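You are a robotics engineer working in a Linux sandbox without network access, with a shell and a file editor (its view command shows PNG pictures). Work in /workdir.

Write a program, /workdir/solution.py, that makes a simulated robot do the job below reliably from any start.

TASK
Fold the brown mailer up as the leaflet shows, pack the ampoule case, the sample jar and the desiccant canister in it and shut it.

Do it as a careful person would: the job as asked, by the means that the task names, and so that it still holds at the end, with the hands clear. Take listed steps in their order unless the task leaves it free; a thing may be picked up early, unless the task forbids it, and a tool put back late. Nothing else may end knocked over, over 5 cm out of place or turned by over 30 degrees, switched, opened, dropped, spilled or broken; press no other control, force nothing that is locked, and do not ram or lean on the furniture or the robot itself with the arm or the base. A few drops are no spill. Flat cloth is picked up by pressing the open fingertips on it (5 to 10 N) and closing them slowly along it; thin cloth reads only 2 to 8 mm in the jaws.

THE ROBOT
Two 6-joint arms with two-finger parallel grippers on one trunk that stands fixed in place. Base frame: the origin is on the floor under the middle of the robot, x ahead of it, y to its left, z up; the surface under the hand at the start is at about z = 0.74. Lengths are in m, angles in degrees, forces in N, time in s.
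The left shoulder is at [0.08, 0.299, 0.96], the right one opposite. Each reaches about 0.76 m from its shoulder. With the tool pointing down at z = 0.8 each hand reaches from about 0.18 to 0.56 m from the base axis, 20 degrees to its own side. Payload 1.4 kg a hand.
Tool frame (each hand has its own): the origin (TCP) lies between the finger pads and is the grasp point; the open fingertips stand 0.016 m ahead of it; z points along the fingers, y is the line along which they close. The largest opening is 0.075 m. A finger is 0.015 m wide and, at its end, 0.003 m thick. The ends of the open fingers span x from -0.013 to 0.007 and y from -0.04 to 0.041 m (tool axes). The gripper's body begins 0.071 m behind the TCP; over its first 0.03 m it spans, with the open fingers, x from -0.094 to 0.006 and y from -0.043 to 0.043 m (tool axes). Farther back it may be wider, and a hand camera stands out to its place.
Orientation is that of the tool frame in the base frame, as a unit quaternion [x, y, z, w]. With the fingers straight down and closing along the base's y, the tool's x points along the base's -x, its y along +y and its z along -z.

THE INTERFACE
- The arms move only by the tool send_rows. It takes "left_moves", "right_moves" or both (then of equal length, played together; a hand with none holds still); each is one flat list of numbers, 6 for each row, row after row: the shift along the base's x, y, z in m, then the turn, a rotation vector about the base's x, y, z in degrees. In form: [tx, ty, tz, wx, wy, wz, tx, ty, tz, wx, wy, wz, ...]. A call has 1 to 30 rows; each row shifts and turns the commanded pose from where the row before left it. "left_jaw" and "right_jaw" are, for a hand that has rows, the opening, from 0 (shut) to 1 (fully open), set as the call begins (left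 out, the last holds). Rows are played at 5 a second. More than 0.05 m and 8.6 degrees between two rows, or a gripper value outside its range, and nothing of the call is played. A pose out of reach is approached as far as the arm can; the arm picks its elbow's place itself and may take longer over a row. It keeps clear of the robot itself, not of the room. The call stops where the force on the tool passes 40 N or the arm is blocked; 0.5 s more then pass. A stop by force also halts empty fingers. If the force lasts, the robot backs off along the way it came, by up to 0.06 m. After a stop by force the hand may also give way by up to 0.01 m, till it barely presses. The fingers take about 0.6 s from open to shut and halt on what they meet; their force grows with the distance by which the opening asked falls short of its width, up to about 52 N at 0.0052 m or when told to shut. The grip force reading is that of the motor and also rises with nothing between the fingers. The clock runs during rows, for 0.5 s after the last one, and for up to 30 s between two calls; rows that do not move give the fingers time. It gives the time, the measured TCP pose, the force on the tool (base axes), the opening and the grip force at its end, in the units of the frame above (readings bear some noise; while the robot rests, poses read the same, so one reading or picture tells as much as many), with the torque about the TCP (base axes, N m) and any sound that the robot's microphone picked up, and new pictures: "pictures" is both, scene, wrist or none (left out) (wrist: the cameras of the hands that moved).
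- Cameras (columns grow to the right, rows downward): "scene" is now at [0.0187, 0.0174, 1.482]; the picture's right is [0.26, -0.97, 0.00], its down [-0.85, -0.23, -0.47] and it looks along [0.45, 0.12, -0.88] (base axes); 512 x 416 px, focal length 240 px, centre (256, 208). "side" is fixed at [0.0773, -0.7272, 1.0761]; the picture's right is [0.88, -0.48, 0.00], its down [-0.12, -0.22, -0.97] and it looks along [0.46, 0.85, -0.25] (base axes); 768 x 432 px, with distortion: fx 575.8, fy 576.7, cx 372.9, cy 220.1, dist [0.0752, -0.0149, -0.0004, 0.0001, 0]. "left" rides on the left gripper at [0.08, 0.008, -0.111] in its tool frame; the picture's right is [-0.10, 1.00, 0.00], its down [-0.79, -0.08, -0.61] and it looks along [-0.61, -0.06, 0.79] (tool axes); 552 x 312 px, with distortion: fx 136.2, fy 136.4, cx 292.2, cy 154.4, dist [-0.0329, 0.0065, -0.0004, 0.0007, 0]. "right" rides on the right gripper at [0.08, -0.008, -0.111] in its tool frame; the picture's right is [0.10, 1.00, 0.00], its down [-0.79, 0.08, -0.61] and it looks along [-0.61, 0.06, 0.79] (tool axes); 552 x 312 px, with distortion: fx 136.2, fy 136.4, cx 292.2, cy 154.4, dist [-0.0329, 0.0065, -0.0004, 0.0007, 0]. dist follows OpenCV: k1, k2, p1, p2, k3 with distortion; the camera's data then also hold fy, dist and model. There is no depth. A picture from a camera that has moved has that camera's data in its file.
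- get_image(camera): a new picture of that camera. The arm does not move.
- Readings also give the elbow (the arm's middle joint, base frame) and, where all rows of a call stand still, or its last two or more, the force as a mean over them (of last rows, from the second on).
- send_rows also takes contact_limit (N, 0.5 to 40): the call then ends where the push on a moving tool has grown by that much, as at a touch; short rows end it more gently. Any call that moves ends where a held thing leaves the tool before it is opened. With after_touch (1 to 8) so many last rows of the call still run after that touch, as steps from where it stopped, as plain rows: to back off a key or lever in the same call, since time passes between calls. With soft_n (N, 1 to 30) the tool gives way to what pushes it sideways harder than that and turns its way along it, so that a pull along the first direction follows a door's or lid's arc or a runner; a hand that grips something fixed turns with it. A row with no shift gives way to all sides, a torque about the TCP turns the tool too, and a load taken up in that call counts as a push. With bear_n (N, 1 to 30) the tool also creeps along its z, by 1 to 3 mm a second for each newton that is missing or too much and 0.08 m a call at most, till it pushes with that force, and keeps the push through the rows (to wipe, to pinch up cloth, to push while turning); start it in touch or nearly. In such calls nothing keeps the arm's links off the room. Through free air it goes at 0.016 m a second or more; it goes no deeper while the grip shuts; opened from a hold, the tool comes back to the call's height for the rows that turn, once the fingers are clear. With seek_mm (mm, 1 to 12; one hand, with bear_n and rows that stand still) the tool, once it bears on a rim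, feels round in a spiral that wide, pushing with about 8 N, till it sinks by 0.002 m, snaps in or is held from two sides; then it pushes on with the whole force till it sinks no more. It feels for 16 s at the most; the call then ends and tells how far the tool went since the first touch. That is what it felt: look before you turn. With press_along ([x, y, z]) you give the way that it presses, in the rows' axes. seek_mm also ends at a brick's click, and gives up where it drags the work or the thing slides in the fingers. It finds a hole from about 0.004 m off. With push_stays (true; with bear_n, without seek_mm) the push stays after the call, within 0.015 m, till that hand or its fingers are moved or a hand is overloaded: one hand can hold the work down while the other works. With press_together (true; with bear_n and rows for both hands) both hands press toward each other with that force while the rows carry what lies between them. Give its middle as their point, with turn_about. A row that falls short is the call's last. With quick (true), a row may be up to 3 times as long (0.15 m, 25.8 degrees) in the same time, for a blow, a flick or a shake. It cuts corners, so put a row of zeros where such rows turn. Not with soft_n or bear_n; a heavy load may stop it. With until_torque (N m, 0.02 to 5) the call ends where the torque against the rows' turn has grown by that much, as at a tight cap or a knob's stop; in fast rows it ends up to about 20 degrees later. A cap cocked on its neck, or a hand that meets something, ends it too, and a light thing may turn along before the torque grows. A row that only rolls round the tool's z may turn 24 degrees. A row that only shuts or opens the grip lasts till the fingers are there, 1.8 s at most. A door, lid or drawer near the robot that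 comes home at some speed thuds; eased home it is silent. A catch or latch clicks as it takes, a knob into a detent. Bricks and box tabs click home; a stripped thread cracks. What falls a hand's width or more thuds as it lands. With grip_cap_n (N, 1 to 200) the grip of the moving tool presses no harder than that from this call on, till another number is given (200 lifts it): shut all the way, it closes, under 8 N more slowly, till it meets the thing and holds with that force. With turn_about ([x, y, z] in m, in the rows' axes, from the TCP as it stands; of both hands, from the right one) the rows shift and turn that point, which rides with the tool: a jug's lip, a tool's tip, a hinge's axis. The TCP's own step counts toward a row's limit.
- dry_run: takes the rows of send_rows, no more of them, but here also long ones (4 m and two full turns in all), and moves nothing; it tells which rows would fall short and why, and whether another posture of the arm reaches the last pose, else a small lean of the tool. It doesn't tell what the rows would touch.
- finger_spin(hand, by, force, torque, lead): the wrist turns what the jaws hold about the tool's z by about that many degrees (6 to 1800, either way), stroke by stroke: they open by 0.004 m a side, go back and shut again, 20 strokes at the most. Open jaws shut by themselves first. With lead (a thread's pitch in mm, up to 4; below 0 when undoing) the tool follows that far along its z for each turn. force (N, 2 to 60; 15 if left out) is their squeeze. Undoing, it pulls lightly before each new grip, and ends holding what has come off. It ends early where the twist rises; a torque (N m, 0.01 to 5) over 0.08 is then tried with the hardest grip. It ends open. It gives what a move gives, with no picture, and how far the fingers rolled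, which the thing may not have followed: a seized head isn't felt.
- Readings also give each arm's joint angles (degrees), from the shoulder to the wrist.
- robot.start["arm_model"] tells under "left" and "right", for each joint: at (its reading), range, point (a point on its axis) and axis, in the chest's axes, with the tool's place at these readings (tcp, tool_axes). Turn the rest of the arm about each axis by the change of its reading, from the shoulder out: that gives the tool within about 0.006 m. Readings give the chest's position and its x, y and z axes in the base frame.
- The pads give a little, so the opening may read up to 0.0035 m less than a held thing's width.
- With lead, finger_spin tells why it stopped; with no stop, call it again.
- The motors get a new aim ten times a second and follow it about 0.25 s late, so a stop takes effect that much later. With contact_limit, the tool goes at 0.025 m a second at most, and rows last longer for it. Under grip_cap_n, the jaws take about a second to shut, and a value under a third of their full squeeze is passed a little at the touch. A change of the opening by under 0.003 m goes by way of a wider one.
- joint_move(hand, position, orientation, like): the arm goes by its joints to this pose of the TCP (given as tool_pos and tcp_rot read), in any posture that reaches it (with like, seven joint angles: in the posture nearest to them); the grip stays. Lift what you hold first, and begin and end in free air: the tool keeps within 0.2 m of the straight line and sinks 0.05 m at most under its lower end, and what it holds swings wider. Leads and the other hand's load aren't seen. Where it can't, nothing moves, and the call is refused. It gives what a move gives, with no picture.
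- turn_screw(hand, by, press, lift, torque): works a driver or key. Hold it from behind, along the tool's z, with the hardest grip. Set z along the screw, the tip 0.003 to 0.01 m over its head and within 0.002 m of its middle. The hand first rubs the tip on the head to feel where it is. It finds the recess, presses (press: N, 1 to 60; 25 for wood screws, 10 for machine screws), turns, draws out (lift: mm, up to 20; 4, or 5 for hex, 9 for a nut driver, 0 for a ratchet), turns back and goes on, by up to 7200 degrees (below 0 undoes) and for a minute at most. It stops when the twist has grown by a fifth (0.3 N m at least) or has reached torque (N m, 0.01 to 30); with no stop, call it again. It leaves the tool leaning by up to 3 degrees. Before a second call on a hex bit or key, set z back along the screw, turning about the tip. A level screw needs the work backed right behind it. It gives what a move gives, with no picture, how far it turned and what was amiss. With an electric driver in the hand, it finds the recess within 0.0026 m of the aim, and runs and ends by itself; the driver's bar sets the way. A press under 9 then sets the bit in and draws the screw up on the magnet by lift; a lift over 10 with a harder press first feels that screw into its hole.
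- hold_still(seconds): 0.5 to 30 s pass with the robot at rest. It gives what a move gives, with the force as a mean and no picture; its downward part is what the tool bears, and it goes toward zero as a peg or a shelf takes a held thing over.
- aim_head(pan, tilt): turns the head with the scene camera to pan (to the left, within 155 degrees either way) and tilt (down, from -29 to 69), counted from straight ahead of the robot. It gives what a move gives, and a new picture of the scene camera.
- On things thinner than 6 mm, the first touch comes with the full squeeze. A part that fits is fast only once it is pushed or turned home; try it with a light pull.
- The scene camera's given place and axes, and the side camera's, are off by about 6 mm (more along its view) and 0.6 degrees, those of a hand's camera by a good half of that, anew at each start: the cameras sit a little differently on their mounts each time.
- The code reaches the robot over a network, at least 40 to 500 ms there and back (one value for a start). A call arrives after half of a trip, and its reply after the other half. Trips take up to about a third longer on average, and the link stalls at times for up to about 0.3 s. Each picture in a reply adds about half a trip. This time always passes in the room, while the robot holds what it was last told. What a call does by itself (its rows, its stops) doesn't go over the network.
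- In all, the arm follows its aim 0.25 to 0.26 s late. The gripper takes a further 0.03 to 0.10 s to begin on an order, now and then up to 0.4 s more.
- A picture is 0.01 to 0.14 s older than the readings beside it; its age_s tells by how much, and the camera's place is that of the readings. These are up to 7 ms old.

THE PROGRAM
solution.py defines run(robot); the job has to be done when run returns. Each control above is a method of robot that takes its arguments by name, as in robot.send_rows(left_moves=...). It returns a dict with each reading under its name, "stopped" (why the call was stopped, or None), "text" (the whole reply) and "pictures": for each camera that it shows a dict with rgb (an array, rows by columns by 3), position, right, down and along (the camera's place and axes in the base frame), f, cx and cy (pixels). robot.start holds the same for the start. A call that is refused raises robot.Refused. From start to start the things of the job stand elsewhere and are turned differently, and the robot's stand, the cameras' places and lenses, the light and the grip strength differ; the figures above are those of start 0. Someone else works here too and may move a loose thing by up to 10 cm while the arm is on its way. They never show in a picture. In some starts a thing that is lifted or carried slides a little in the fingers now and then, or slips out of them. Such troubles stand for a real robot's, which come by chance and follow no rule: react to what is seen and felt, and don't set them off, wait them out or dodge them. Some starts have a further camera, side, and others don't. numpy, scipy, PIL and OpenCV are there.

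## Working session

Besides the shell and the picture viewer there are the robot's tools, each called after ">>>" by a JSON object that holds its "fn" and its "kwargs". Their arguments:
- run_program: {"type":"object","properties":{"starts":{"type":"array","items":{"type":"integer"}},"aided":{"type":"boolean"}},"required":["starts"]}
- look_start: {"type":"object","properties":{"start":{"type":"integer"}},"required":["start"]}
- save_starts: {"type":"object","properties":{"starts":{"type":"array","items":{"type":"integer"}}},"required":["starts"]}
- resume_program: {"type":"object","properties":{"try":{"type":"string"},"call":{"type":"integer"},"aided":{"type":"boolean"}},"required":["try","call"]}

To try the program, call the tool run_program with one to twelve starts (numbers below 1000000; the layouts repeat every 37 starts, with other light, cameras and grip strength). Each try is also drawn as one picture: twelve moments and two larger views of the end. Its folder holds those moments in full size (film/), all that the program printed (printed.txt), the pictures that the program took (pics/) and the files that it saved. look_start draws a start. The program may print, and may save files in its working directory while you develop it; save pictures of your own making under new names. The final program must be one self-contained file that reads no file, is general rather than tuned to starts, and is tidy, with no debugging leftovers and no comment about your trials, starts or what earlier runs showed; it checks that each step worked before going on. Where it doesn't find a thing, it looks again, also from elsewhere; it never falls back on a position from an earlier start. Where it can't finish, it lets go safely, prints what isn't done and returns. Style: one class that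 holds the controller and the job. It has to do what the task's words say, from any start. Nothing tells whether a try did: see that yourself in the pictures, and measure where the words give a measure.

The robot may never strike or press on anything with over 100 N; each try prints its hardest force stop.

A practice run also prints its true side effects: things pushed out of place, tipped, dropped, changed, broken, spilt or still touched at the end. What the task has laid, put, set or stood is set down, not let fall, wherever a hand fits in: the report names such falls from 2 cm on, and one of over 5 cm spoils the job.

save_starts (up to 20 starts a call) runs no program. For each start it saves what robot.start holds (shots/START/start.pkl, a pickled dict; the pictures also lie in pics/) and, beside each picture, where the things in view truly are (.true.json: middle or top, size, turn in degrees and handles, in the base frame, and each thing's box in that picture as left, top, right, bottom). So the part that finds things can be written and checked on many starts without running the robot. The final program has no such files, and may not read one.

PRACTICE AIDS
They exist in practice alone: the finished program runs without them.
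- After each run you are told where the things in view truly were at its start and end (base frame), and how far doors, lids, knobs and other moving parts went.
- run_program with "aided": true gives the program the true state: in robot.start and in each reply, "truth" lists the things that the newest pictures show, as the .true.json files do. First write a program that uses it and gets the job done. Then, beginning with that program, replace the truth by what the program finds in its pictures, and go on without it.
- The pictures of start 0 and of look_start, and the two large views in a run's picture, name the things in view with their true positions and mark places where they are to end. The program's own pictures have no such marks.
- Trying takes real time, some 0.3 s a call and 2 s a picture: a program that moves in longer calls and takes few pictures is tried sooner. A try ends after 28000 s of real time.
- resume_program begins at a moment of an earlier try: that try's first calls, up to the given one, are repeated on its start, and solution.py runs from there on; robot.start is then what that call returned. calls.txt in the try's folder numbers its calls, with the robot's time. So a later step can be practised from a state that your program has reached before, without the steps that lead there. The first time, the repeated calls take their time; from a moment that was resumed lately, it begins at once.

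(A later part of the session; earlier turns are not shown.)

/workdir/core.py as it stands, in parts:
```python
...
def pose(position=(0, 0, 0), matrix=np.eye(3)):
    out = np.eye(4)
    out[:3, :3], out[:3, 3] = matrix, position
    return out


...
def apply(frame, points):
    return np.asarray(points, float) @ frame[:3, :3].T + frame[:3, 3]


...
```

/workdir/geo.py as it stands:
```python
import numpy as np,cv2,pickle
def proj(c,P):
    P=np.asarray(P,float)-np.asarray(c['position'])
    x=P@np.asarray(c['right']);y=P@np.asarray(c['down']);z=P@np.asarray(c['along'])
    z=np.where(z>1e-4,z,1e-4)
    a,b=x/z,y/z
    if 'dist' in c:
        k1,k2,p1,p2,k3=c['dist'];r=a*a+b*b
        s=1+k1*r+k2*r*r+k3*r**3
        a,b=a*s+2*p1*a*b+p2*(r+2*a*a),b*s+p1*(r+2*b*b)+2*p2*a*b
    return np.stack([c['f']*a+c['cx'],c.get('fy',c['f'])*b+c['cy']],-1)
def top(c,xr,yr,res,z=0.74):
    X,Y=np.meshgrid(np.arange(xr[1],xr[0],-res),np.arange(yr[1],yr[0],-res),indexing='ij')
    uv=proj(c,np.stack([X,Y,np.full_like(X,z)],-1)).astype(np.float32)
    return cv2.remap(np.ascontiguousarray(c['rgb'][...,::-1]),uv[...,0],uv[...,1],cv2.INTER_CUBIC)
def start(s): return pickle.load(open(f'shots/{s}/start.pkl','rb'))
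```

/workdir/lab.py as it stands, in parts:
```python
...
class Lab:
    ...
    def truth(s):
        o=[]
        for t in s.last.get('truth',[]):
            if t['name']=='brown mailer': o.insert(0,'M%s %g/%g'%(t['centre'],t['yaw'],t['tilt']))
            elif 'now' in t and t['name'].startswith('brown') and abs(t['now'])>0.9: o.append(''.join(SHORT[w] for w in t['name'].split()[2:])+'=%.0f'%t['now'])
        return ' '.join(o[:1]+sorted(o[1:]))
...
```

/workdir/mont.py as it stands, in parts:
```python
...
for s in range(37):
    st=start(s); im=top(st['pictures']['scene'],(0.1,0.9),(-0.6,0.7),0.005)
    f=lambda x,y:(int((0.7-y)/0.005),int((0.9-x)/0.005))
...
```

>>> {"fn": "run_program", "kwargs": {"starts": [12,23,6,21,16,13,32,2], "aided": true}}

```text
start 12: the program ran to its end; ended at 11 s after 10 calls; force stops 0; side effects: none; picture: runs/061_start12/film.png
truly, at the start (base frame, m): brown mailer middle [0.525, -0.029, 0.741], turned 143.0 degrees; ampoule case middle [0.301, -0.314, 0.749], turned 127.0 degrees; brown mailer inside top [0.522, -0.032, 0.743], turned 143.0 degrees; sample jar middle [0.588, 0.229, 0.752], turned -6.0 degrees; desiccant canister middle [0.645, 0.071, 0.748], turned 145.0 degrees; brown mailer right inner wall middle [0.376, 0.084, 0.741], turned to -0.0 degrees (shut 90.0, open 0.0); brown mailer right wall top middle [0.402, 0.065, 0.741], turned to -0.0 degrees (shut 90.0, open 0.0); brown mailer right lid wing middle [0.343, -0.098, 0.741], turned to 0.0 degrees (shut 90.0, open 0.0); brown mailer right outer wall middle [0.427, 0.045, 0.741], turned to -0.0 degrees (shut 90.0, open 0.0); brown mailer right back ear middle [0.385, -0.025, 0.741], turned to 0.0 degrees (shut 90.0,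 open 0.0); brown mailer tuck flap middle [0.378, -0.222, 0.741], turned to -0.0 degrees (shut 90.0, open 0.0); brown mailer lid middle [0.425, -0.16, 0.741], turned to -0.0 degrees (shut 90.0, open 0.0); brown mailer right front ear middle [0.484, 0.105, 0.741], turned to -0.0 degrees (shut 90.0, open 0.0); brown mailer back wall middle [0.474, -0.095, 0.741], turned to -0.0 degrees (shut 90.0, open 0.0); brown mailer left lid wing middle [0.507, -0.223, 0.741], turned to 0.0 degrees (shut 90.0, open 0.0); brown mailer front wall middle [0.575, 0.037, 0.741], turned to 0.0 degrees (shut 90.0, open 0.0)
truly, at the end (base frame, m): brown mailer middle [0.525, -0.029, 0.741], turned 143.0 degrees; ampoule case middle [0.301, -0.314, 0.749], turned 127.0 degrees; brown mailer inside top [0.522, -0.032, 0.743], turned 143.0 degrees; sample jar middle [0.588, 0.229, 0.752], turned -6.0 degrees; desiccant canister middle [0.645, 0.071, 0.748], turned 145.0 degrees; brown mailer right lid wing middle [0.343, -0.098, 0.741], turned to 0.0 degrees (shut 90.0, open 0.0); brown mailer right inner wall middle [0.376, 0.084, 0.741], turned to -0.0 degrees (shut 90.0, open 0.0); brown mailer tuck flap middle [0.378, -0.222, 0.741], turned to -0.0 degrees (shut 90.0, open 0.0); brown mailer right wall top middle [0.402, 0.065, 0.741], turned to -0.0 degrees (shut 90.0, open 0.0); brown mailer lid middle [0.425, -0.16, 0.741], turned to -0.0 degrees (shut 90.0, open 0.0); brown mailer right back ear middle [0.385, -0.025, 0.741], turned to 0.0 degrees (shut 90.0, open 0.0); brown mailer right outer wall middle [0.427, 0.045, 0.741], turned to -0.0 degrees (shut 90.0, open 0.0); brown mailer back wall middle [0.474, -0.095, 0.741], turned to -0.0 degrees (shut 90.0, open 0.0); brown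 mailer right front ear middle [0.484, 0.105, 0.741], turned to -0.0 degrees (shut 90.0, open 0.0); brown mailer left lid wing middle [0.507, -0.223, 0.741], turned to 0.0 degrees (shut 90.0, open 0.0); brown mailer left back ear middle [0.566, -0.163, 0.741], turned to 0.0 degrees (shut 90.0, open 0.0)
truly, parts that move: brown mailer right inner wall turns from 90 (shut) to 0 (open) degrees: -0 at the start, -0 to -0 on the way, -0 at the end; brown mailer right wall top turns from 90 (shut) to 0 (open) degrees: -0 at the start, -0 to -0 on the way, -0 at the end; brown mailer right lid wing turns from 90 (shut) to 0 (open) degrees: 0 at the start, 0 to 0 on the way, 0 at the end; brown mailer right outer wall turns from 90 (shut) to 0 (open) degrees: -0 at the start, -0 to -0 on the way, -0 at the end; brown mailer right back ear turns from 90 (shut) to 0 (open) degrees: 0 at the start, 0 to 0 on the way, 0 at the end; brown mailer tuck flap turns from 90 (shut) to 0 (open) degrees: -0 at the start, -0 to -0 on the way, -0 at the end; brown mailer lid turns from 90 (shut) to 0 (open) degrees: -0 at the start, -0 to -0 on the way, -0 at the end; brown mailer right front ear turns from 90 (shut) to 0 (open) degrees: -0 at the start, -0 to -0 on the way, -0 at the end

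start 23: the program ran to its end; ended at 14 s after 10 calls; force stops 0; side effects: none; picture: runs/061_start23/film.png
truly, at the start (base frame, m): brown mailer middle [0.423, 0.011, 0.741], turned -143.0 degrees; ampoule case middle [0.402, -0.285, 0.749], turned 38.0 degrees; brown mailer inside top [0.425, 0.008, 0.743], turned -143.0 degrees; sample jar middle [0.676, 0.238, 0.752], turned 163.0 degrees; desiccant canister middle [0.708, 0.101, 0.748], turned -58.0 degrees; brown mailer right inner wall middle [0.273, -0.1, 0.741], turned to 0.0 degrees (shut 90.0, open 0.0); brown mailer right wall top middle [0.298, -0.081, 0.741], turned to 0.0 degrees (shut 90.0, open 0.0); brown mailer right outer wall middle [0.324, -0.062, 0.741], turned to -0.0 degrees (shut 90.0, open 0.0); brown mailer right back ear middle [0.38, -0.122, 0.741], turned to 0.0 degrees (shut 90.0, open 0.0); brown mailer right front ear middle [0.283, 0.009, 0.741], turned to -0.0 degrees (shut 90.0, open 0.0); brown mailer right lid wing middle [0.438, -0.183, 0.741], turned to 0.0 degrees (shut 90.0, open 0.0); brown mailer front wall middle [0.373, 0.078, 0.741], turned to -0.0 degrees (shut 90.0, open 0.0); brown mailer back wall middle [0.472, -0.056, 0.741], turned to -0.0 degrees (shut 90.0, open 0.0); brown mailer left front ear middle [0.465, 0.144, 0.741], turned to -0.0 degrees (shut 90.0, open 0.0); brown mailer lid middle [0.521, -0.121, 0.741], turned to -0.0 degrees (shut 90.0, open 0.0); brown mailer tuck flap middle [0.567, -0.183, 0.741], turned to -0.0 degrees (shut 90.0, open 0.0)
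truly, at the end (base frame, m): brown mailer middle [0.423, 0.011, 0.741], turned -143.0 degrees; ampoule case middle [0.402, -0.285, 0.749], turned 38.0 degrees; brown mailer inside top [0.425, 0.008, 0.743], turned -143.0 degrees; sample jar middle [0.676, 0.238, 0.752], turned 163.0 degrees; desiccant canister middle [0.708, 0.101, 0.748], turned -58.0 degrees; brown mailer right inner wall middle [0.273, -0.1, 0.741], turned to 0.0 degrees (shut 90.0, open 0.0); brown mailer right wall top middle [0.298, -0.081, 0.741], turned to 0.0 degrees (shut 90.0, open 0.0); brown mailer right outer wall middle [0.324, -0.062, 0.741], turned to -0.0 degrees (shut 90.0, open 0.0); brown mailer right back ear middle [0.38, -0.122, 0.741], turned to 0.0 degrees (shut 90.0, open 0.0); brown mailer front wall middle [0.373, 0.078, 0.741], turned to -0.0 degrees (shut 90.0, open 0.0); brown mailer right front ear middle [0.283, 0.009, 0.741], turned to -0.0 degrees (shut 90.0, open 0.0); brown mailer right lid wing middle [0.438, -0.183, 0.741], turned to 0.0 degrees (shut 90.0, open 0.0); brown mailer left front ear middle [0.465, 0.144, 0.741], turned to -0.0 degrees (shut 90.0, open 0.0); brown mailer back wall middle [0.472, -0.056, 0.741], turned to -0.0 degrees (shut 90.0, open 0.0); brown mailer lid middle [0.521, -0.121, 0.741], turned to -0.0 degrees (shut 90.0, open 0.0); brown mailer left outer wall middle [0.521, 0.084, 0.741], turned to -0.0 degrees (shut 90.0, open 0.0)
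truly, parts that move: brown mailer right inner wall turns from 90 (shut) to 0 (open) degrees: 0 at the start, 0 to 0 on the way, 0 at the end; brown mailer right wall top turns from 90 (shut) to 0 (open) degrees: 0 at the start, 0 to 0 on the way, 0 at the end; brown mailer right outer wall turns from 90 (shut) to 0 (open) degrees: -0 at the start, -0 to -0 on the way, -0 at the end; brown mailer right back ear turns from 90 (shut) to 0 (open) degrees: 0 at the start, 0 to 0 on the way, 0 at the end; brown mailer right front ear turns from 90 (shut) to 0 (open) degrees: -0 at the start, -0 to -0 on the way, -0 at the end; brown mailer right lid wing turns from 90 (shut) to 0 (open) degrees: 0 at the start, 0 to 0 on the way, 0 at the end; brown mailer front wall turns from 90 (shut) to 0 (open) degrees: -0 at the start, -0 to -0 on the way, -0 at the end; brown mailer back wall turns from 90 (shut) to 0 (open) degrees: -0 at the start, -0 to -0 on the way, -0 at the end

start 6: the program ran to its end; ended at 14 s after 10 calls; force stops 0; side effects: none; picture: runs/061_start6/film.png
truly, at the start (base frame, m): brown mailer middle [0.247, 0.033, 0.741], turned -111.0 degrees; ampoule case middle [0.232, -0.244, 0.749], turned -32.0 degrees; brown mailer inside top [0.251, 0.032, 0.743], turned -111.0 degrees; sample jar middle [0.187, 0.215, 0.752], turned 166.0 degrees; desiccant canister middle [0.316, 0.301, 0.748], turned 20.0 degrees; brown mailer right back ear middle [0.283, -0.102, 0.741], turned to 0.0 degrees (shut 90.0, open 0.0); brown mailer back wall middle [0.325, 0.004, 0.741], turned to -0.0 degrees (shut 90.0, open 0.0); brown mailer right outer wall middle [0.204, -0.081, 0.741], turned to -0.0 degrees (shut 90.0, open 0.0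); brown mailer right wall top middle [0.192, -0.111, 0.741], turned to 0.0 degrees (shut 90.0, open 0.0); brown mailer right lid wing middle [0.365, -0.122, 0.741], turned to 0.0 degrees (shut 90.0, open 0.0); brown mailer lid middle [0.401, -0.025, 0.741], turned to -0.0 degrees (shut 90.0, open 0.0); brown mailer right inner wall middle [0.181, -0.141, 0.741], turned to 0.0 degrees (shut 90.0, open 0.0); brown mailer right front ear middle [0.131, -0.044, 0.741], turned to -0.0 degrees (shut 90.0, open 0.0); brown mailer front wall middle [0.17, 0.063, 0.741], turned to -0.0 degrees (shut 90.0, open 0.0); brown mailer left inner wall middle [0.314, 0.208, 0.741], turned to 0.0 degrees (shut 90.0, open 0.0); brown mailer left wall top middle [0.302, 0.178, 0.741], turned to 0.0 degrees (shut 90.0, open 0.0)
truly, at the end (base frame, m): brown mailer middle [0.247, 0.033, 0.741], turned -111.0 degrees; ampoule case middle [0.232, -0.244, 0.749], turned -32.0 degrees; brown mailer inside top [0.251, 0.032, 0.743], turned -111.0 degrees; sample jar middle [0.187, 0.215, 0.752], turned 166.0 degrees; desiccant canister middle [0.316, 0.301, 0.748], turned 20.0 degrees; brown mailer left outer wall middle [0.291, 0.148, 0.741], turned to -0.0 degrees (shut 90.0, open 0.0); brown mailer right back ear middle [0.283, -0.102, 0.741], turned to 0.0 degrees (shut 90.0, open 0.0); brown mailer left wall top middle [0.302, 0.178, 0.741], turned to 0.0 degrees (shut 90.0, open 0.0); brown mailer left back ear middle [0.364, 0.11, 0.741], turned to 0.0 degrees (shut 90.0, open 0.0); brown mailer right lid wing middle [0.365, -0.122, 0.741], turned to 0.0 degrees (shut 90.0, open 0.0); brown mailer left inner wall middle [0.314, 0.208, 0.741], turned to 0.0 degrees (shut 90.0, open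 0.0); brown mailer left front ear middle [0.211, 0.168, 0.741], turned to -0.0 degrees (shut 90.0, open 0.0); brown mailer right outer wall middle [0.204, -0.081, 0.741], turned to -0.0 degrees (shut 90.0, open 0.0); brown mailer right wall top middle [0.192, -0.111, 0.741], turned to 0.0 degrees (shut 90.0, open 0.0); brown mailer right inner wall middle [0.181, -0.141, 0.741], turned to 0.0 degrees (shut 90.0, open 0.0); brown mailer back wall middle [0.325, 0.004, 0.741], turned to -0.0 degrees (shut 90.0, open 0.0)
truly, parts that move: brown mailer right back ear turns from 90 (shut) to 0 (open) degrees: 0 at the start, 0 to 0 on the way, 0 at the end; brown mailer back wall turns from 90 (shut) to 0 (open) degrees: -0 at the start, -0 to -0 on the way, -0 at the end; brown mailer right outer wall turns from 90 (shut) to 0 (open) degrees: -0 at the start, -0 to -0 on the way, -0 at the end; brown mailer right wall top turns from 90 (shut) to 0 (open) degrees: 0 at the start, 0 to 0 on the way, 0 at the end; brown mailer right lid wing turns from 90 (shut) to 0 (open) degrees: 0 at the start, 0 to 0 on the way, 0 at the end; brown mailer lid turns from 90 (shut) to 0 (open) degrees: -0 at the start, -0 to -0 on the way, -0 at the end; brown mailer right inner wall turns from 90 (shut) to 0 (open) degrees: 0 at the start, 0 to 0 on the way, 0 at the end; brown mailer right front ear turns from 90 (shut) to 0 (open) degrees: -0 at the start, -0 to -0 on the way, -0 at the end

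start 21: the program ran to its end; ended at 13 s after 10 calls; force stops 0; side effects: none; picture: runs/061_start21/film.png
truly, at the start (base frame, m): brown mailer middle [0.446, -0.065, 0.741], turned -1.0 degrees; ampoule case middle [0.42, -0.268, 0.749], turned 160.0 degrees; brown mailer inside top [0.446, -0.061, 0.743], turned -1.0 degrees; sample jar middle [0.44, 0.257, 0.752], turned 96.0 degrees; desiccant canister middle [0.299, 0.229, 0.748], turned 94.0 degrees; brown mailer left front ear middle [0.332, -0.146, 0.741], turned to -0.0 degrees (shut 90.0, open 0.0); brown mailer front wall middle [0.445, -0.148, 0.741], turned to 0.0 degrees (shut 90.0, open 0.0); brown mailer left outer wall middle [0.324, -0.064, 0.741], turned to -0.0 degrees (shut 90.0, open 0.0); brown mailer left lid wing middle [0.345, 0.101, 0.741], turned to 0.0 degrees (shut 90.0, open 0.0); brown mailer left wall top middle [0.291, -0.064, 0.741], turned to -0.0 degrees (shut 90.0, open 0.0); brown mailer left inner wall middle [0.26, -0.063, 0.741], turned to -0.0 degrees (shut 90.0, open 0.0); brown mailer left back ear middle [0.334, 0.017, 0.741], turned to 0.0 degrees (shut 90.0, open 0.0); brown mailer tuck flap middle [0.449, 0.177, 0.741], turned to -0.0 degrees (shut 90.0, open 0.0); brown mailer lid middle [0.448, 0.099, 0.741], turned to -0.0 degrees (shut 90.0, open 0.0); brown mailer right front ear middle [0.559, -0.148, 0.741], turned to -0.0 degrees (shut 90.0, open 0.0); brown mailer back wall middle [0.447, 0.018, 0.741], turned to -0.0 degrees (shut 90.0, open 0.0)
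truly, at the end (base frame, m): brown mailer middle [0.446, -0.065, 0.741], turned -1.0 degrees; ampoule case middle [0.42, -0.268, 0.749], turned 160.0 degrees; brown mailer inside top [0.446, -0.061, 0.743], turned -1.0 degrees; sample jar middle [0.44, 0.257, 0.752], turned 96.0 degrees; desiccant canister middle [0.299, 0.229, 0.748], turned 94.0 degrees; brown mailer left front ear middle [0.332, -0.146, 0.741], turned to -0.0 degrees (shut 90.0, open 0.0); brown mailer left lid wing middle [0.345, 0.101, 0.741], turned to 0.0 degrees (shut 90.0, open 0.0); brown mailer left wall top middle [0.291, -0.064, 0.741], turned to -0.0 degrees (shut 90.0, open 0.0); brown mailer left outer wall middle [0.324, -0.064, 0.741], turned to -0.0 degrees (shut 90.0, open 0.0); brown mailer left inner wall middle [0.26, -0.063, 0.741], turned to -0.0 degrees (shut 90.0, open 0.0); brown mailer left back ear middle [0.334, 0.017, 0.741], turned to 0.0 degrees (shut 90.0, open 0.0); brown mailer front wall middle [0.445, -0.148, 0.741], turned to 0.0 degrees (shut 90.0, open 0.0); brown mailer lid middle [0.448, 0.099, 0.741], turned to -0.0 degrees (shut 90.0, open 0.0); brown mailer tuck flap middle [0.449, 0.177, 0.741], turned to -0.0 degrees (shut 90.0, open 0.0); brown mailer back wall middle [0.447, 0.018, 0.741], turned to -0.0 degrees (shut 90.0, open 0.0); brown mailer right lid wing middle [0.551, 0.098, 0.741], turned to 0.0 degrees (shut 90.0, open 0.0)
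truly, parts that move: brown mailer left front ear turns from 90 (shut) to 0 (open) degrees: -0 at the start, -0 to -0 on the way, -0 at the end; brown mailer front wall turns from 90 (shut) to 0 (open) degrees: 0 at the start, 0 to 0 on the way, 0 at the end; brown mailer left outer wall turns from 90 (shut) to 0 (open) degrees: -0 at the start, -0 to -0 on the way, -0 at the end; brown mailer left lid wing turns from 90 (shut) to 0 (open) degrees: 0 at the start, 0 to 0 on the way, 0 at the end; brown mailer left wall top turns from 90 (shut) to 0 (open) degrees: -0 at the start, -0 to -0 on the way, -0 at the end; brown mailer left inner wall turns from 90 (shut) to 0 (open) degrees: -0 at the start, -0 to -0 on the way, -0 at the end; brown mailer left back ear turns from 90 (shut) to 0 (open) degrees: 0 at the start, 0 to 0 on the way, 0 at the end; brown mailer tuck flap turns from 90 (shut) to 0 (open) degrees: -0 at the start, -0 to -0 on the way, -0 at the end

start 16: the program ran to its end; ended at 13 s after 10 calls; force stops 0; side effects: none; picture: runs/061_start16/film.png
truly, at the start (base frame, m): brown mailer middle [0.558, 0.219, 0.741], turned 33.0 degrees; ampoule case middle [0.374, -0.132, 0.749], turned -56.0 degrees; brown mailer inside top [0.556, 0.223, 0.743], turned 33.0 degrees; sample jar middle [0.386, 0.519, 0.752], turned -30.0 degrees; desiccant canister middle [0.637, 0.405, 0.748], turned 83.0 degrees; brown mailer left inner wall middle [0.402, 0.117, 0.741], turned to 0.0 degrees (shut 90.0, open 0.0); brown mailer left wall top middle [0.429, 0.134, 0.741], turned to 0.0 degrees (shut 90.0, open 0.0); brown mailer left lid wing middle [0.381, 0.3, 0.741], turned to 0.0 degrees (shut 90.0, open 0.0); brown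 mailer left outer wall middle [0.456, 0.152, 0.741], turned to -0.0 degrees (shut 90.0, open 0.0); brown mailer left front ear middle [0.508, 0.089, 0.741], turned to -0.0 degrees (shut 90.0, open 0.0); brown mailer tuck flap middle [0.424, 0.422, 0.741], turned to -0.0 degrees (shut 90.0, open 0.0); brown mailer left back ear middle [0.418, 0.225, 0.741], turned to 0.0 degrees (shut 90.0, open 0.0); brown mailer lid middle [0.467, 0.357, 0.741], turned to -0.0 degrees (shut 90.0, open 0.0); brown mailer back wall middle [0.512, 0.289, 0.741], turned to -0.0 degrees (shut 90.0, open 0.0); brown mailer right lid wing middle [0.553, 0.414, 0.741], turned to 0.0 degrees (shut 90.0, open 0.0); brown mailer front wall middle [0.603, 0.15, 0.741], turned to 0.0 degrees (shut 90.0, open 0.0)
truly, at the end (base frame, m): brown mailer middle [0.558, 0.219, 0.741], turned 33.0 degrees; ampoule case middle [0.374, -0.132, 0.749], turned -56.0 degrees; brown mailer inside top [0.556, 0.223, 0.743], turned 33.0 degrees; sample jar middle [0.386, 0.519, 0.752], turned -30.0 degrees; desiccant canister middle [0.637, 0.405, 0.748], turned 83.0 degrees; brown mailer left inner wall middle [0.402, 0.117, 0.741], turned to 0.0 degrees (shut 90.0, open 0.0); brown mailer left wall top middle [0.429, 0.134, 0.741], turned to 0.0 degrees (shut 90.0, open 0.0); brown mailer left back ear middle [0.418, 0.225, 0.741], turned to 0.0 degrees (shut 90.0, open 0.0); brown mailer left outer wall middle [0.456, 0.152, 0.741], turned to -0.0 degrees (shut 90.0, open 0.0); brown mailer left lid wing middle [0.381, 0.3, 0.741], turned to 0.0 degrees (shut 90.0, open 0.0); brown mailer left front ear middle [0.508, 0.089, 0.741], turned to -0.0 degrees (shut 90.0, open 0.0); brown mailer back wall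 middle [0.512, 0.289, 0.741], turned to -0.0 degrees (shut 90.0, open 0.0); brown mailer lid middle [0.467, 0.357, 0.741], turned to -0.0 degrees (shut 90.0, open 0.0); hose plug middle [0.49, -0.355, 0.747], turned -180.0 degrees; hose plug middle [0.445, -0.395, 0.747], turned -180.0 degrees; brown mailer front wall middle [0.603, 0.15, 0.741], turned to 0.0 degrees (shut 90.0, open 0.0)
truly, parts that move: brown mailer left inner wall turns from 90 (shut) to 0 (open) degrees: 0 at the start, 0 to 0 on the way, 0 at the end; brown mailer left wall top turns from 90 (shut) to 0 (open) degrees: 0 at the start, 0 to 0 on the way, 0 at the end; brown mailer left lid wing turns from 90 (shut) to 0 (open) degrees: 0 at the start, 0 to 0 on the way, 0 at the end; brown mailer left outer wall turns from 90 (shut) to 0 (open) degrees: -0 at the start, -0 to -0 on the way, -0 at the end; brown mailer left front ear turns from 90 (shut) to 0 (open) degrees: -0 at the start, -0 to -0 on the way, -0 at the end; brown mailer tuck flap turns from 90 (shut) to 0 (open) degrees: -0 at the start, -0 to -0 on the way, -0 at the end; brown mailer left back ear turns from 90 (shut) to 0 (open) degrees: 0 at the start, 0 to 0 on the way, 0 at the end; brown mailer lid turns from 90 (shut) to 0 (open) degrees: -0 at the start, -0 to -0 on the way, -0 at the end

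start 13: the program ran to its end; ended at 11 s after 10 calls; force stops 0; side effects: none; picture: runs/061_start13/film.png
truly, at the start (base frame, m): brown mailer middle [0.383, -0.077, 0.741], turned 37.0 degrees; ampoule case middle [0.382, -0.33, 0.749], turned 64.0 degrees; brown mailer inside top [0.381, -0.074, 0.743], turned 37.0 degrees; sample jar middle [0.456, 0.255, 0.752], turned 12.0 degrees; desiccant canister middle [0.369, 0.293, 0.748], turned 107.0 degrees; brown mailer left outer wall middle [0.285, -0.151, 0.741], turned to -0.0 degrees (shut 90.0, open 0.0); brown mailer left wall top middle [0.259, -0.17, 0.741], turned to 0.0 degrees (shut 90.0, open 0.0); brown mailer right lid wing middle [0.366, 0.117, 0.741], turned to 0.0 degrees (shut 90.0, open 0.0); brown mailer left front ear middle [0.341, -0.21, 0.741], turned to -0.0 degrees (shut 90.0, open 0.0); brown mailer left back ear middle [0.243, -0.08, 0.741], turned to 0.0 degrees (shut 90.0, open 0.0); brown mailer left inner wall middle [0.234, -0.189, 0.741], turned to 0.0 degrees (shut 90.0, open 0.0); brown mailer front wall middle [0.433, -0.143, 0.741], turned to 0.0 degrees (shut 90.0, open 0.0); brown mailer back wall middle [0.333, -0.011, 0.741], turned to -0.0 degrees (shut 90.0, open 0.0); brown mailer tuck flap middle [0.237, 0.116, 0.741], turned to -0.0 degrees (shut 90.0, open 0.0); brown mailer right back ear middle [0.424, 0.057, 0.741], turned to 0.0 degrees (shut 90.0, open 0.0); brown mailer lid middle [0.284, 0.054, 0.741], turned to -0.0 degrees (shut 90.0, open 0.0)
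truly, at the end (base frame, m): brown mailer middle [0.383, -0.077, 0.741], turned 37.0 degrees; ampoule case middle [0.382, -0.33, 0.749], turned 64.0 degrees; brown mailer inside top [0.381, -0.074, 0.743], turned 37.0 degrees; sample jar middle [0.456, 0.255, 0.752], turned 12.0 degrees; desiccant canister middle [0.369, 0.293, 0.748], turned 107.0 degrees; brown mailer left outer wall middle [0.285, -0.151, 0.741], turned to -0.0 degrees (shut 90.0, open 0.0); brown mailer tuck flap middle [0.237, 0.116, 0.741], turned to -0.0 degrees (shut 90.0, open 0.0); brown mailer left wall top middle [0.259, -0.17, 0.741], turned to 0.0 degrees (shut 90.0, open 0.0); brown mailer right lid wing middle [0.366, 0.117, 0.741], turned to 0.0 degrees (shut 90.0, open 0.0); brown mailer lid middle [0.284, 0.054, 0.741], turned to -0.0 degrees (shut 90.0, open 0.0); brown mailer left front ear middle [0.341, -0.21, 0.741], turned to -0.0 degrees (shut 90.0, open 0.0); brown mailer left back ear middle [0.243, -0.08, 0.741], turned to 0.0 degrees (shut 90.0, open 0.0); brown mailer left inner wall middle [0.234, -0.189, 0.741], turned to 0.0 degrees (shut 90.0, open 0.0); brown mailer front wall middle [0.433, -0.143, 0.741], turned to 0.0 degrees (shut 90.0, open 0.0); brown mailer back wall middle [0.333, -0.011, 0.741], turned to -0.0 degrees (shut 90.0, open 0.0); brown mailer right back ear middle [0.424, 0.057, 0.741], turned to 0.0 degrees (shut 90.0, open 0.0)
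truly, parts that move: brown mailer left outer wall turns from 90 (shut) to 0 (open) degrees: -0 at the start, -0 to -0 on the way, -0 at the end; brown mailer left wall top turns from 90 (shut) to 0 (open) degrees: 0 at the start, 0 to 0 on the way, 0 at the end; brown mailer right lid wing turns from 90 (shut) to 0 (open) degrees: 0 at the start, 0 to 0 on the way, 0 at the end; brown mailer left front ear turns from 90 (shut) to 0 (open) degrees: -0 at the start, -0 to -0 on the way, -0 at the end; brown mailer left back ear turns from 90 (shut) to 0 (open) degrees: 0 at the start, 0 to 0 on the way, 0 at the end; brown mailer left inner wall turns from 90 (shut) to 0 (open) degrees: 0 at the start, 0 to 0 on the way, 0 at the end; brown mailer front wall turns from 90 (shut) to 0 (open) degrees: 0 at the start, 0 to 0 on the way, 0 at the end; brown mailer back wall turns from 90 (shut) to 0 (open) degrees: -0 at the start, -0 to -0 on the way, -0 at the end

start 32: the program ran to its end; ended at 16 s after 10 calls; force stops 0; side effects: none; picture: runs/061_start32/film.png
truly, at the start (base frame, m): brown mailer middle [0.421, 0.021, 0.741], turned -73.0 degrees; ampoule case middle [0.439, -0.334, 0.749], turned 146.0 degrees; brown mailer inside top [0.425, 0.022, 0.743], turned -73.0 degrees; sample jar middle [0.526, 0.402, 0.752], turned 171.0 degrees; desiccant canister middle [0.417, 0.345, 0.748], turned -171.0 degrees; brown mailer left inner wall middle [0.365, 0.199, 0.741], turned to 0.0 degrees (shut 90.0, open 0.0); brown mailer left wall top middle [0.375, 0.169, 0.741], turned to 0.0 degrees (shut 90.0, open 0.0); brown mailer front wall middle [0.342, -0.004, 0.741], turned to 0.0 degrees (shut 90.0, open 0.0); brown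 mailer left outer wall middle [0.384, 0.138, 0.741], turned to -0.0 degrees (shut 90.0, open 0.0); brown mailer left front ear middle [0.309, 0.105, 0.741], turned to -0.0 degrees (shut 90.0, open 0.0); brown mailer right front ear middle [0.377, -0.112, 0.741], turned to -0.0 degrees (shut 90.0, open 0.0); brown mailer left back ear middle [0.465, 0.154, 0.741], turned to 0.0 degrees (shut 90.0, open 0.0); brown mailer right outer wall middle [0.457, -0.096, 0.741], turned to -0.0 degrees (shut 90.0, open 0.0); brown mailer right wall top middle [0.467, -0.127, 0.741], turned to 0.0 degrees (shut 90.0, open 0.0); brown mailer left lid wing middle [0.547, 0.169, 0.741], turned to 0.0 degrees (shut 90.0, open 0.0); brown mailer right inner wall middle [0.477, -0.157, 0.741], turned to 0.0 degrees (shut 90.0, open 0.0)
truly, at the end (base frame, m): brown mailer middle [0.421, 0.021, 0.741], turned -73.0 degrees; ampoule case middle [0.439, -0.334, 0.749], turned 146.0 degrees; brown mailer inside top [0.425, 0.022, 0.743], turned -73.0 degrees; sample jar middle [0.526, 0.402, 0.752], turned 171.0 degrees; desiccant canister middle [0.417, 0.345, 0.748], turned -171.0 degrees; brown mailer left front ear middle [0.309, 0.105, 0.741], turned to -0.0 degrees (shut 90.0, open 0.0); brown mailer right front ear middle [0.377, -0.112, 0.741], turned to -0.0 degrees (shut 90.0, open 0.0); brown mailer left wall top middle [0.375, 0.169, 0.741], turned to 0.0 degrees (shut 90.0, open 0.0); brown mailer left outer wall middle [0.384, 0.138, 0.741], turned to -0.0 degrees (shut 90.0, open 0.0); brown mailer left inner wall middle [0.365, 0.199, 0.741], turned to 0.0 degrees (shut 90.0, open 0.0); brown mailer front wall middle [0.342, -0.004, 0.741], turned to 0.0 degrees (shut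 90.0, open 0.0); brown mailer right outer wall middle [0.457, -0.096, 0.741], turned to -0.0 degrees (shut 90.0, open 0.0); brown mailer right wall top middle [0.467, -0.127, 0.741], turned to 0.0 degrees (shut 90.0, open 0.0); brown mailer left back ear middle [0.465, 0.154, 0.741], turned to 0.0 degrees (shut 90.0, open 0.0); brown mailer right inner wall middle [0.477, -0.157, 0.741], turned to 0.0 degrees (shut 90.0, open 0.0); brown mailer back wall middle [0.5, 0.046, 0.741], turned to -0.0 degrees (shut 90.0, open 0.0)
truly, parts that move: brown mailer left inner wall turns from 90 (shut) to 0 (open) degrees: 0 at the start, 0 to 0 on the way, 0 at the end; brown mailer left wall top turns from 90 (shut) to 0 (open) degrees: 0 at the start, 0 to 0 on the way, 0 at the end; brown mailer front wall turns from 90 (shut) to 0 (open) degrees: 0 at the start, 0 to 0 on the way, 0 at the end; brown mailer left outer wall turns from 90 (shut) to 0 (open) degrees: -0 at the start, -0 to -0 on the way, -0 at the end; brown mailer left front ear turns from 90 (shut) to 0 (open) degrees: -0 at the start, -0 to -0 on the way, -0 at the end; brown mailer right front ear turns from 90 (shut) to 0 (open) degrees: -0 at the start, -0 to -0 on the way, -0 at the end; brown mailer left back ear turns from 90 (shut) to 0 (open) degrees: 0 at the start, 0 to 0 on the way, 0 at the end; brown mailer right outer wall turns from 90 (shut) to 0 (open) degrees: -0 at the start, -0 to -0 on the way, -0 at the end

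start 2: the program ran to its end; ended at 12 s after 10 calls; force stops 0; side effects: none; picture: runs/061_start2/film.png
truly, at the start (base frame, m): brown mailer middle [0.396, 0.019, 0.741], turned -162.0 degrees; ampoule case middle [0.266, -0.296, 0.749], turned 4.0 degrees; brown mailer inside top [0.397, 0.015, 0.743], turned -162.0 degrees; sample jar middle [0.36, 0.208, 0.752], turned -170.0 degrees; desiccant canister middle [0.32, 0.301, 0.748], turned -155.0 degrees; brown mailer right wall top middle [0.249, -0.029, 0.741], turned to 0.0 degrees (shut 90.0, open 0.0); brown mailer right inner wall middle [0.218, -0.038, 0.741], turned to 0.0 degrees (shut 90.0, open 0.0); brown mailer right back ear middle [0.313, -0.094, 0.741], turned to 0.0 degrees (shut 90.0, open 0.0); brown mailer right outer wall middle [0.28, -0.019, 0.741], turned to -0.0 degrees (shut 90.0, open 0.0); brown mailer front wall middle [0.371, 0.098, 0.741], turned to 0.0 degrees (shut 90.0, open 0.0); brown mailer right front ear middle [0.263, 0.062, 0.741], turned to -0.0 degrees (shut 90.0, open 0.0); brown mailer right lid wing middle [0.349, -0.17, 0.741], turned to 0.0 degrees (shut 90.0, open 0.0); brown mailer back wall middle [0.422, -0.06, 0.741], turned to -0.0 degrees (shut 90.0, open 0.0); brown mailer left front ear middle [0.479, 0.132, 0.741], turned to -0.0 degrees (shut 90.0, open 0.0); brown mailer lid middle [0.447, -0.138, 0.741], turned to -0.0 degrees (shut 90.0, open 0.0); brown mailer tuck flap middle [0.471, -0.211, 0.741], turned to -0.0 degrees (shut 90.0, open 0.0)
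truly, at the end (base frame, m): brown mailer middle [0.396, 0.019, 0.741], turned -162.0 degrees; ampoule case middle [0.266, -0.296, 0.749], turned 4.0 degrees; brown mailer inside top [0.397, 0.015, 0.743], turned -162.0 degrees; sample jar middle [0.36, 0.208, 0.752], turned -170.0 degrees; desiccant canister middle [0.32, 0.301, 0.748], turned -155.0 degrees; brown mailer right back ear middle [0.313, -0.094, 0.741], turned to 0.0 degrees (shut 90.0, open 0.0); brown mailer front wall middle [0.371, 0.098, 0.741], turned to 0.0 degrees (shut 90.0, open 0.0); brown mailer right front ear middle [0.263, 0.062, 0.741], turned to -0.0 degrees (shut 90.0, open 0.0); brown mailer right lid wing middle [0.349, -0.17, 0.741], turned to 0.0 degrees (shut 90.0, open 0.0); brown mailer right outer wall middle [0.28, -0.019, 0.741], turned to -0.0 degrees (shut 90.0, open 0.0); brown mailer right wall top middle [0.249, -0.029, 0.741], turned to 0.0 degrees (shut 90.0, open 0.0); brown mailer right inner wall middle [0.218, -0.038, 0.741], turned to 0.0 degrees (shut 90.0, open 0.0); brown mailer back wall middle [0.422, -0.06, 0.741], turned to -0.0 degrees (shut 90.0, open 0.0); brown mailer lid middle [0.447, -0.138, 0.741], turned to -0.0 degrees (shut 90.0, open 0.0); brown mailer left front ear middle [0.479, 0.132, 0.741], turned to -0.0 degrees (shut 90.0, open 0.0); brown mailer tuck flap middle [0.471, -0.211, 0.741], turned to -0.0 degrees (shut 90.0, open 0.0)
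truly, parts that move: brown mailer right wall top turns from 90 (shut) to 0 (open) degrees: 0 at the start, 0 to 0 on the way, 0 at the end; brown mailer right inner wall turns from 90 (shut) to 0 (open) degrees: 0 at the start, 0 to 0 on the way, 0 at the end; brown mailer right back ear turns from 90 (shut) to 0 (open) degrees: 0 at the start, 0 to 0 on the way, 0 at the end; brown mailer right outer wall turns from 90 (shut) to 0 (open) degrees: -0 at the start, -0 to -0 on the way, -0 at the end; brown mailer front wall turns from 90 (shut) to 0 (open) degrees: 0 at the start, 0 to 0 on the way, 0 at the end; brown mailer right front ear turns from 90 (shut) to 0 (open) degrees: -0 at the start, -0 to -0 on the way, -0 at the end; brown mailer right lid wing turns from 90 (shut) to 0 (open) degrees: 0 at the start, 0 to 0 on the way, 0 at the end; brown mailer back wall turns from 90 (shut) to 0 (open) degrees: -0 at the start, -0 to -0 on the way, -0 at the end
```

```bash
cd /workdir
cat > mont2.py <<'E'
from geo import *
T=[]
for s in (12,23,6,21,16,13,32,2):
    L=pickle.load(open(f'runs/061_start{s}/log.pkl','rb')); S=[r['pictures']['scene'] for n,k,r in L if 'scene' in r.get('pictures',{})]
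    im=top(S[0],(0.1,0.9),(-0.6,0.7),0.0025)
    f=lambda x,y:(int((0.7-y)/0.0025),int((0.9-x)/0.0025))
    for x in np.arange(.2,.9,.1):
        for y in np.arange(-.5,.7,.1): cv2.circle(im,f(x,y),2 if abs(y)<.01 else 1,(0,0,255),-1)
    cv2.putText(im,str(s),(2,14),0,0.5,(0,255,255),1); T.append(im[:320,:520])
T.append(cv2.resize(np.ascontiguousarray([r['pictures']['right'] for n,k,r in pickle.load(open('runs/061_start21/log.pkl','rb')) if 'right' in r.get('pictures',{})][-1]['rgb'][...,::-1]),(520,320)))
cv2.imwrite('v/m.png',np.vstack([np.hstack(T[i:i+3]) for i in range(0,len(T),3)]))
E
python mont2.py
```

```text
(no output)
```

View /workdir/v/m.png

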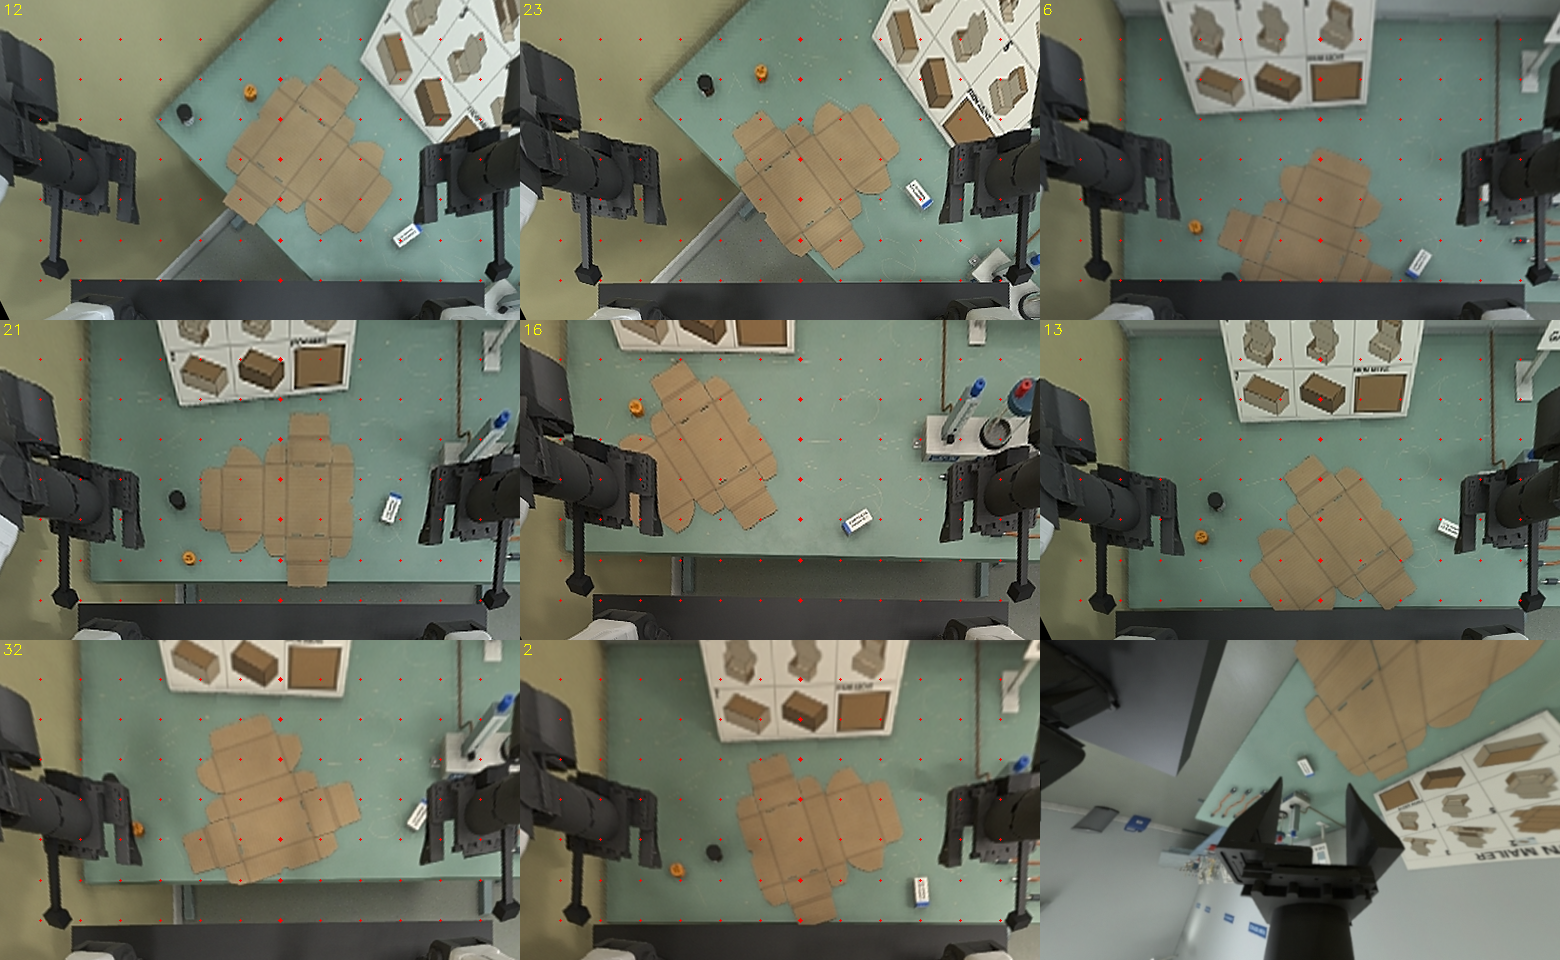

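```bash
cd /workdir; cat kin.py | sed -n '/def body/,$p'; cat > col.py <<'E'
from geo import *; from tr import truth; import core; from core import *
np.set_printoptions(precision=2,suppress=True,linewidth=200)
def feat(rgb): l=np.log(rgb.astype(float)+4); return np.stack([l[...,0]-l[...,1],l[...,1]-l[...,2],l[...,1]],-1)
out={}
for s in range(37):
    st=start(s); t=truth(s); m=t['brown mailer']; B=pose(np.array(m['centre'])*1e3,rot((0,0,m['yaw'])))
    for cam in('scene','left','right'):
        c=st['pictures'][cam]; F=feat(cv2.GaussianBlur(c['rgb'],(3,3),0.7))
        def at(P):
            uv=np.round(proj(c,np.asarray(P)/1e3)).astype(int); ok=(uv[:,0]>=0)&(uv[:,1]>=0)&(uv[:,0]<F.shape[1])&(uv[:,1]<F.shape[0]); return F[uv[ok,1],uv[ok,0]]
        g=np.mgrid[250:700:10,-330:400:10].reshape(2,-1).T; f=at(np.c_[g,740+0*g[:,0]]); f=f[f[:,2]>3.9]
        green=f[f[:,0]<np.percentile(f[:,0],10)+0.08]; bench=np.median(green,0)
        g=np.mgrid[-80:80:8,-100:250:8].reshape(2,-1).T; f=at(apply(B,np.c_[g,0*g[:,0]])); f=f[(f[:,0]>bench[0]+.3)]
        o=out.setdefault(cam,{}); o.setdefault('bench',[]).append(bench)
        if len(f)>30: o.setdefault('card',[]).append(np.median(f,0)-bench)
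        for n in('sample jar','desiccant canister','ampoule case'):
            if n in t:
                f=at([np.r_[t[n]['centre'][:2],t[n]['foot_top_z'][1]]*1e3])
                if len(f): o.setdefault(n,[]).append(f[0]-bench)
        f=at([(300,720,740),(500,750,740)]) 
        if len(f) and cam=='left': o.setdefault('wall',[]).append(f[0]-bench)
for cam,o in out.items():
    for k,v in o.items(): v=np.array(v); print(cam,k,len(v),*[np.percentile(v[:,i],(0,15,50,85,100)) for i in range(3)])
E
python col.py
```

```text
def body(h,M,gap=0):
    q,m,(J2,J3,J4,W,up,n)=ik(h,M);S=hand(h,gap);S[:,:3]=S[:,:3]@M[:3,:3].T+M[:3,3]
    A=seg(W+0.04*up,W+0.062*up,.032,2)+seg(J4-0.012*n,J4+0.012*n,.033,2)+seg(J4+0.04*up,W+0.05*up,.022,2)+seg(J3+(J4-J3)*.15,J4,.038,8)+seg(J2,J3,.042,7)
    return np.vstack([S,A]),q,m
def dist(A,B): return (cdist(A[:,:3],B[:,:3])-A[:,3,None]-B[None,:,3]).min()
def plate(S):
    S=S[:-7];d=np.maximum(np.abs(S[:,:3]-[0.045,0,0.817])-[0.122,0.425,0.03],0)
    return (np.linalg.norm(d,axis=1)-S[:,3]).min()
scene bench 37 [-0.27 -0.21 -0.18 -0.14 -0.11] [0.06 0.08 0.11 0.14 0.18] [4.72 4.83 4.93 5.03 5.16]
scene card 37 [0.3  0.31 0.33 0.33 0.34] [0.17 0.18 0.19 0.2  0.21] [-0.26 -0.17 -0.09 -0.05  0.01]
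scene sample jar 37 [0.02 0.06 0.15 0.16 0.21] [-0.1  -0.07 -0.03  0.02  0.07] [-1.48 -1.31 -1.16 -0.84 -0.3 ]
scene desiccant canister 37 [0.13 0.17 0.58 0.65 0.66] [-0.1   0.11  0.72  1.06  1.31] [-1.13 -0.7  -0.36 -0.22  0.01]
scene ampoule case 37 [0.05 0.14 0.16 0.17 0.2 ] [-0.1  -0.08 -0.07 -0.05  0.09] [-1.2   0.1   0.32  0.45  0.54]
left bench 37 [-0.22 -0.2  -0.18 -0.15 -0.1 ] [0.06 0.08 0.1  0.14 0.2 ] [4.81 4.87 4.96 5.12 5.2 ]
left card 37 [0.3  0.32 0.32 0.33 0.34] [0.17 0.18 0.19 0.2  0.21] [-0.25 -0.18 -0.12 -0.07  0.02]
left sample jar 36 [-0.02  0.02  0.14  0.17  0.19] [-0.09 -0.06 -0.    0.04  0.09] [-1.4  -1.3  -1.15 -0.35 -0.06]
left desiccant canister 37 [-0.01  0.06  0.43  0.6   0.66] [0.01 0.04 0.36 0.79 1.07] [-1.43 -0.65 -0.33 -0.14  0.05]
left ampoule case 37 [-0.02  0.01  0.05  0.16  0.18] [-0.32 -0.07 -0.03  0.01  0.16] [-1.75 -0.2   0.08  0.29  0.5 ]
left wall 37 [0.17 0.18 0.19 0.2  0.21] [0.16 0.18 0.19 0.2  0.21] [-0.37 -0.28 -0.18 -0.08 -0.03]
right bench 37 [-0.25 -0.21 -0.18 -0.15 -0.14] [0.06 0.08 0.11 0.15 0.18] [4.6  4.81 4.94 5.07 5.31]
right card 37 [0.3  0.32 0.33 0.34 0.34] [0.16 0.18 0.18 0.19 0.21] [-0.26 -0.17 -0.1  -0.03  0.04]
right sample jar 37 [-0.02 -0.    0.02  0.16  0.32] [-0.09 -0.02  0.02  0.05  0.18] [-1.49 -1.29 -0.38 -0.14 -0.04]
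right desiccant canister 37 [-0.01 -0.    0.05  0.56  0.63] [-0.08  0.01  0.04  0.73  0.94] [-1.26 -0.83 -0.3  -0.12  0.01]
right ampoule case 37 [-0.19  0.06  0.16  0.17  0.19] [-0.58 -0.09 -0.06 -0.03  0.15] [-1.23 -0.65  0.28  0.38  0.49]
```

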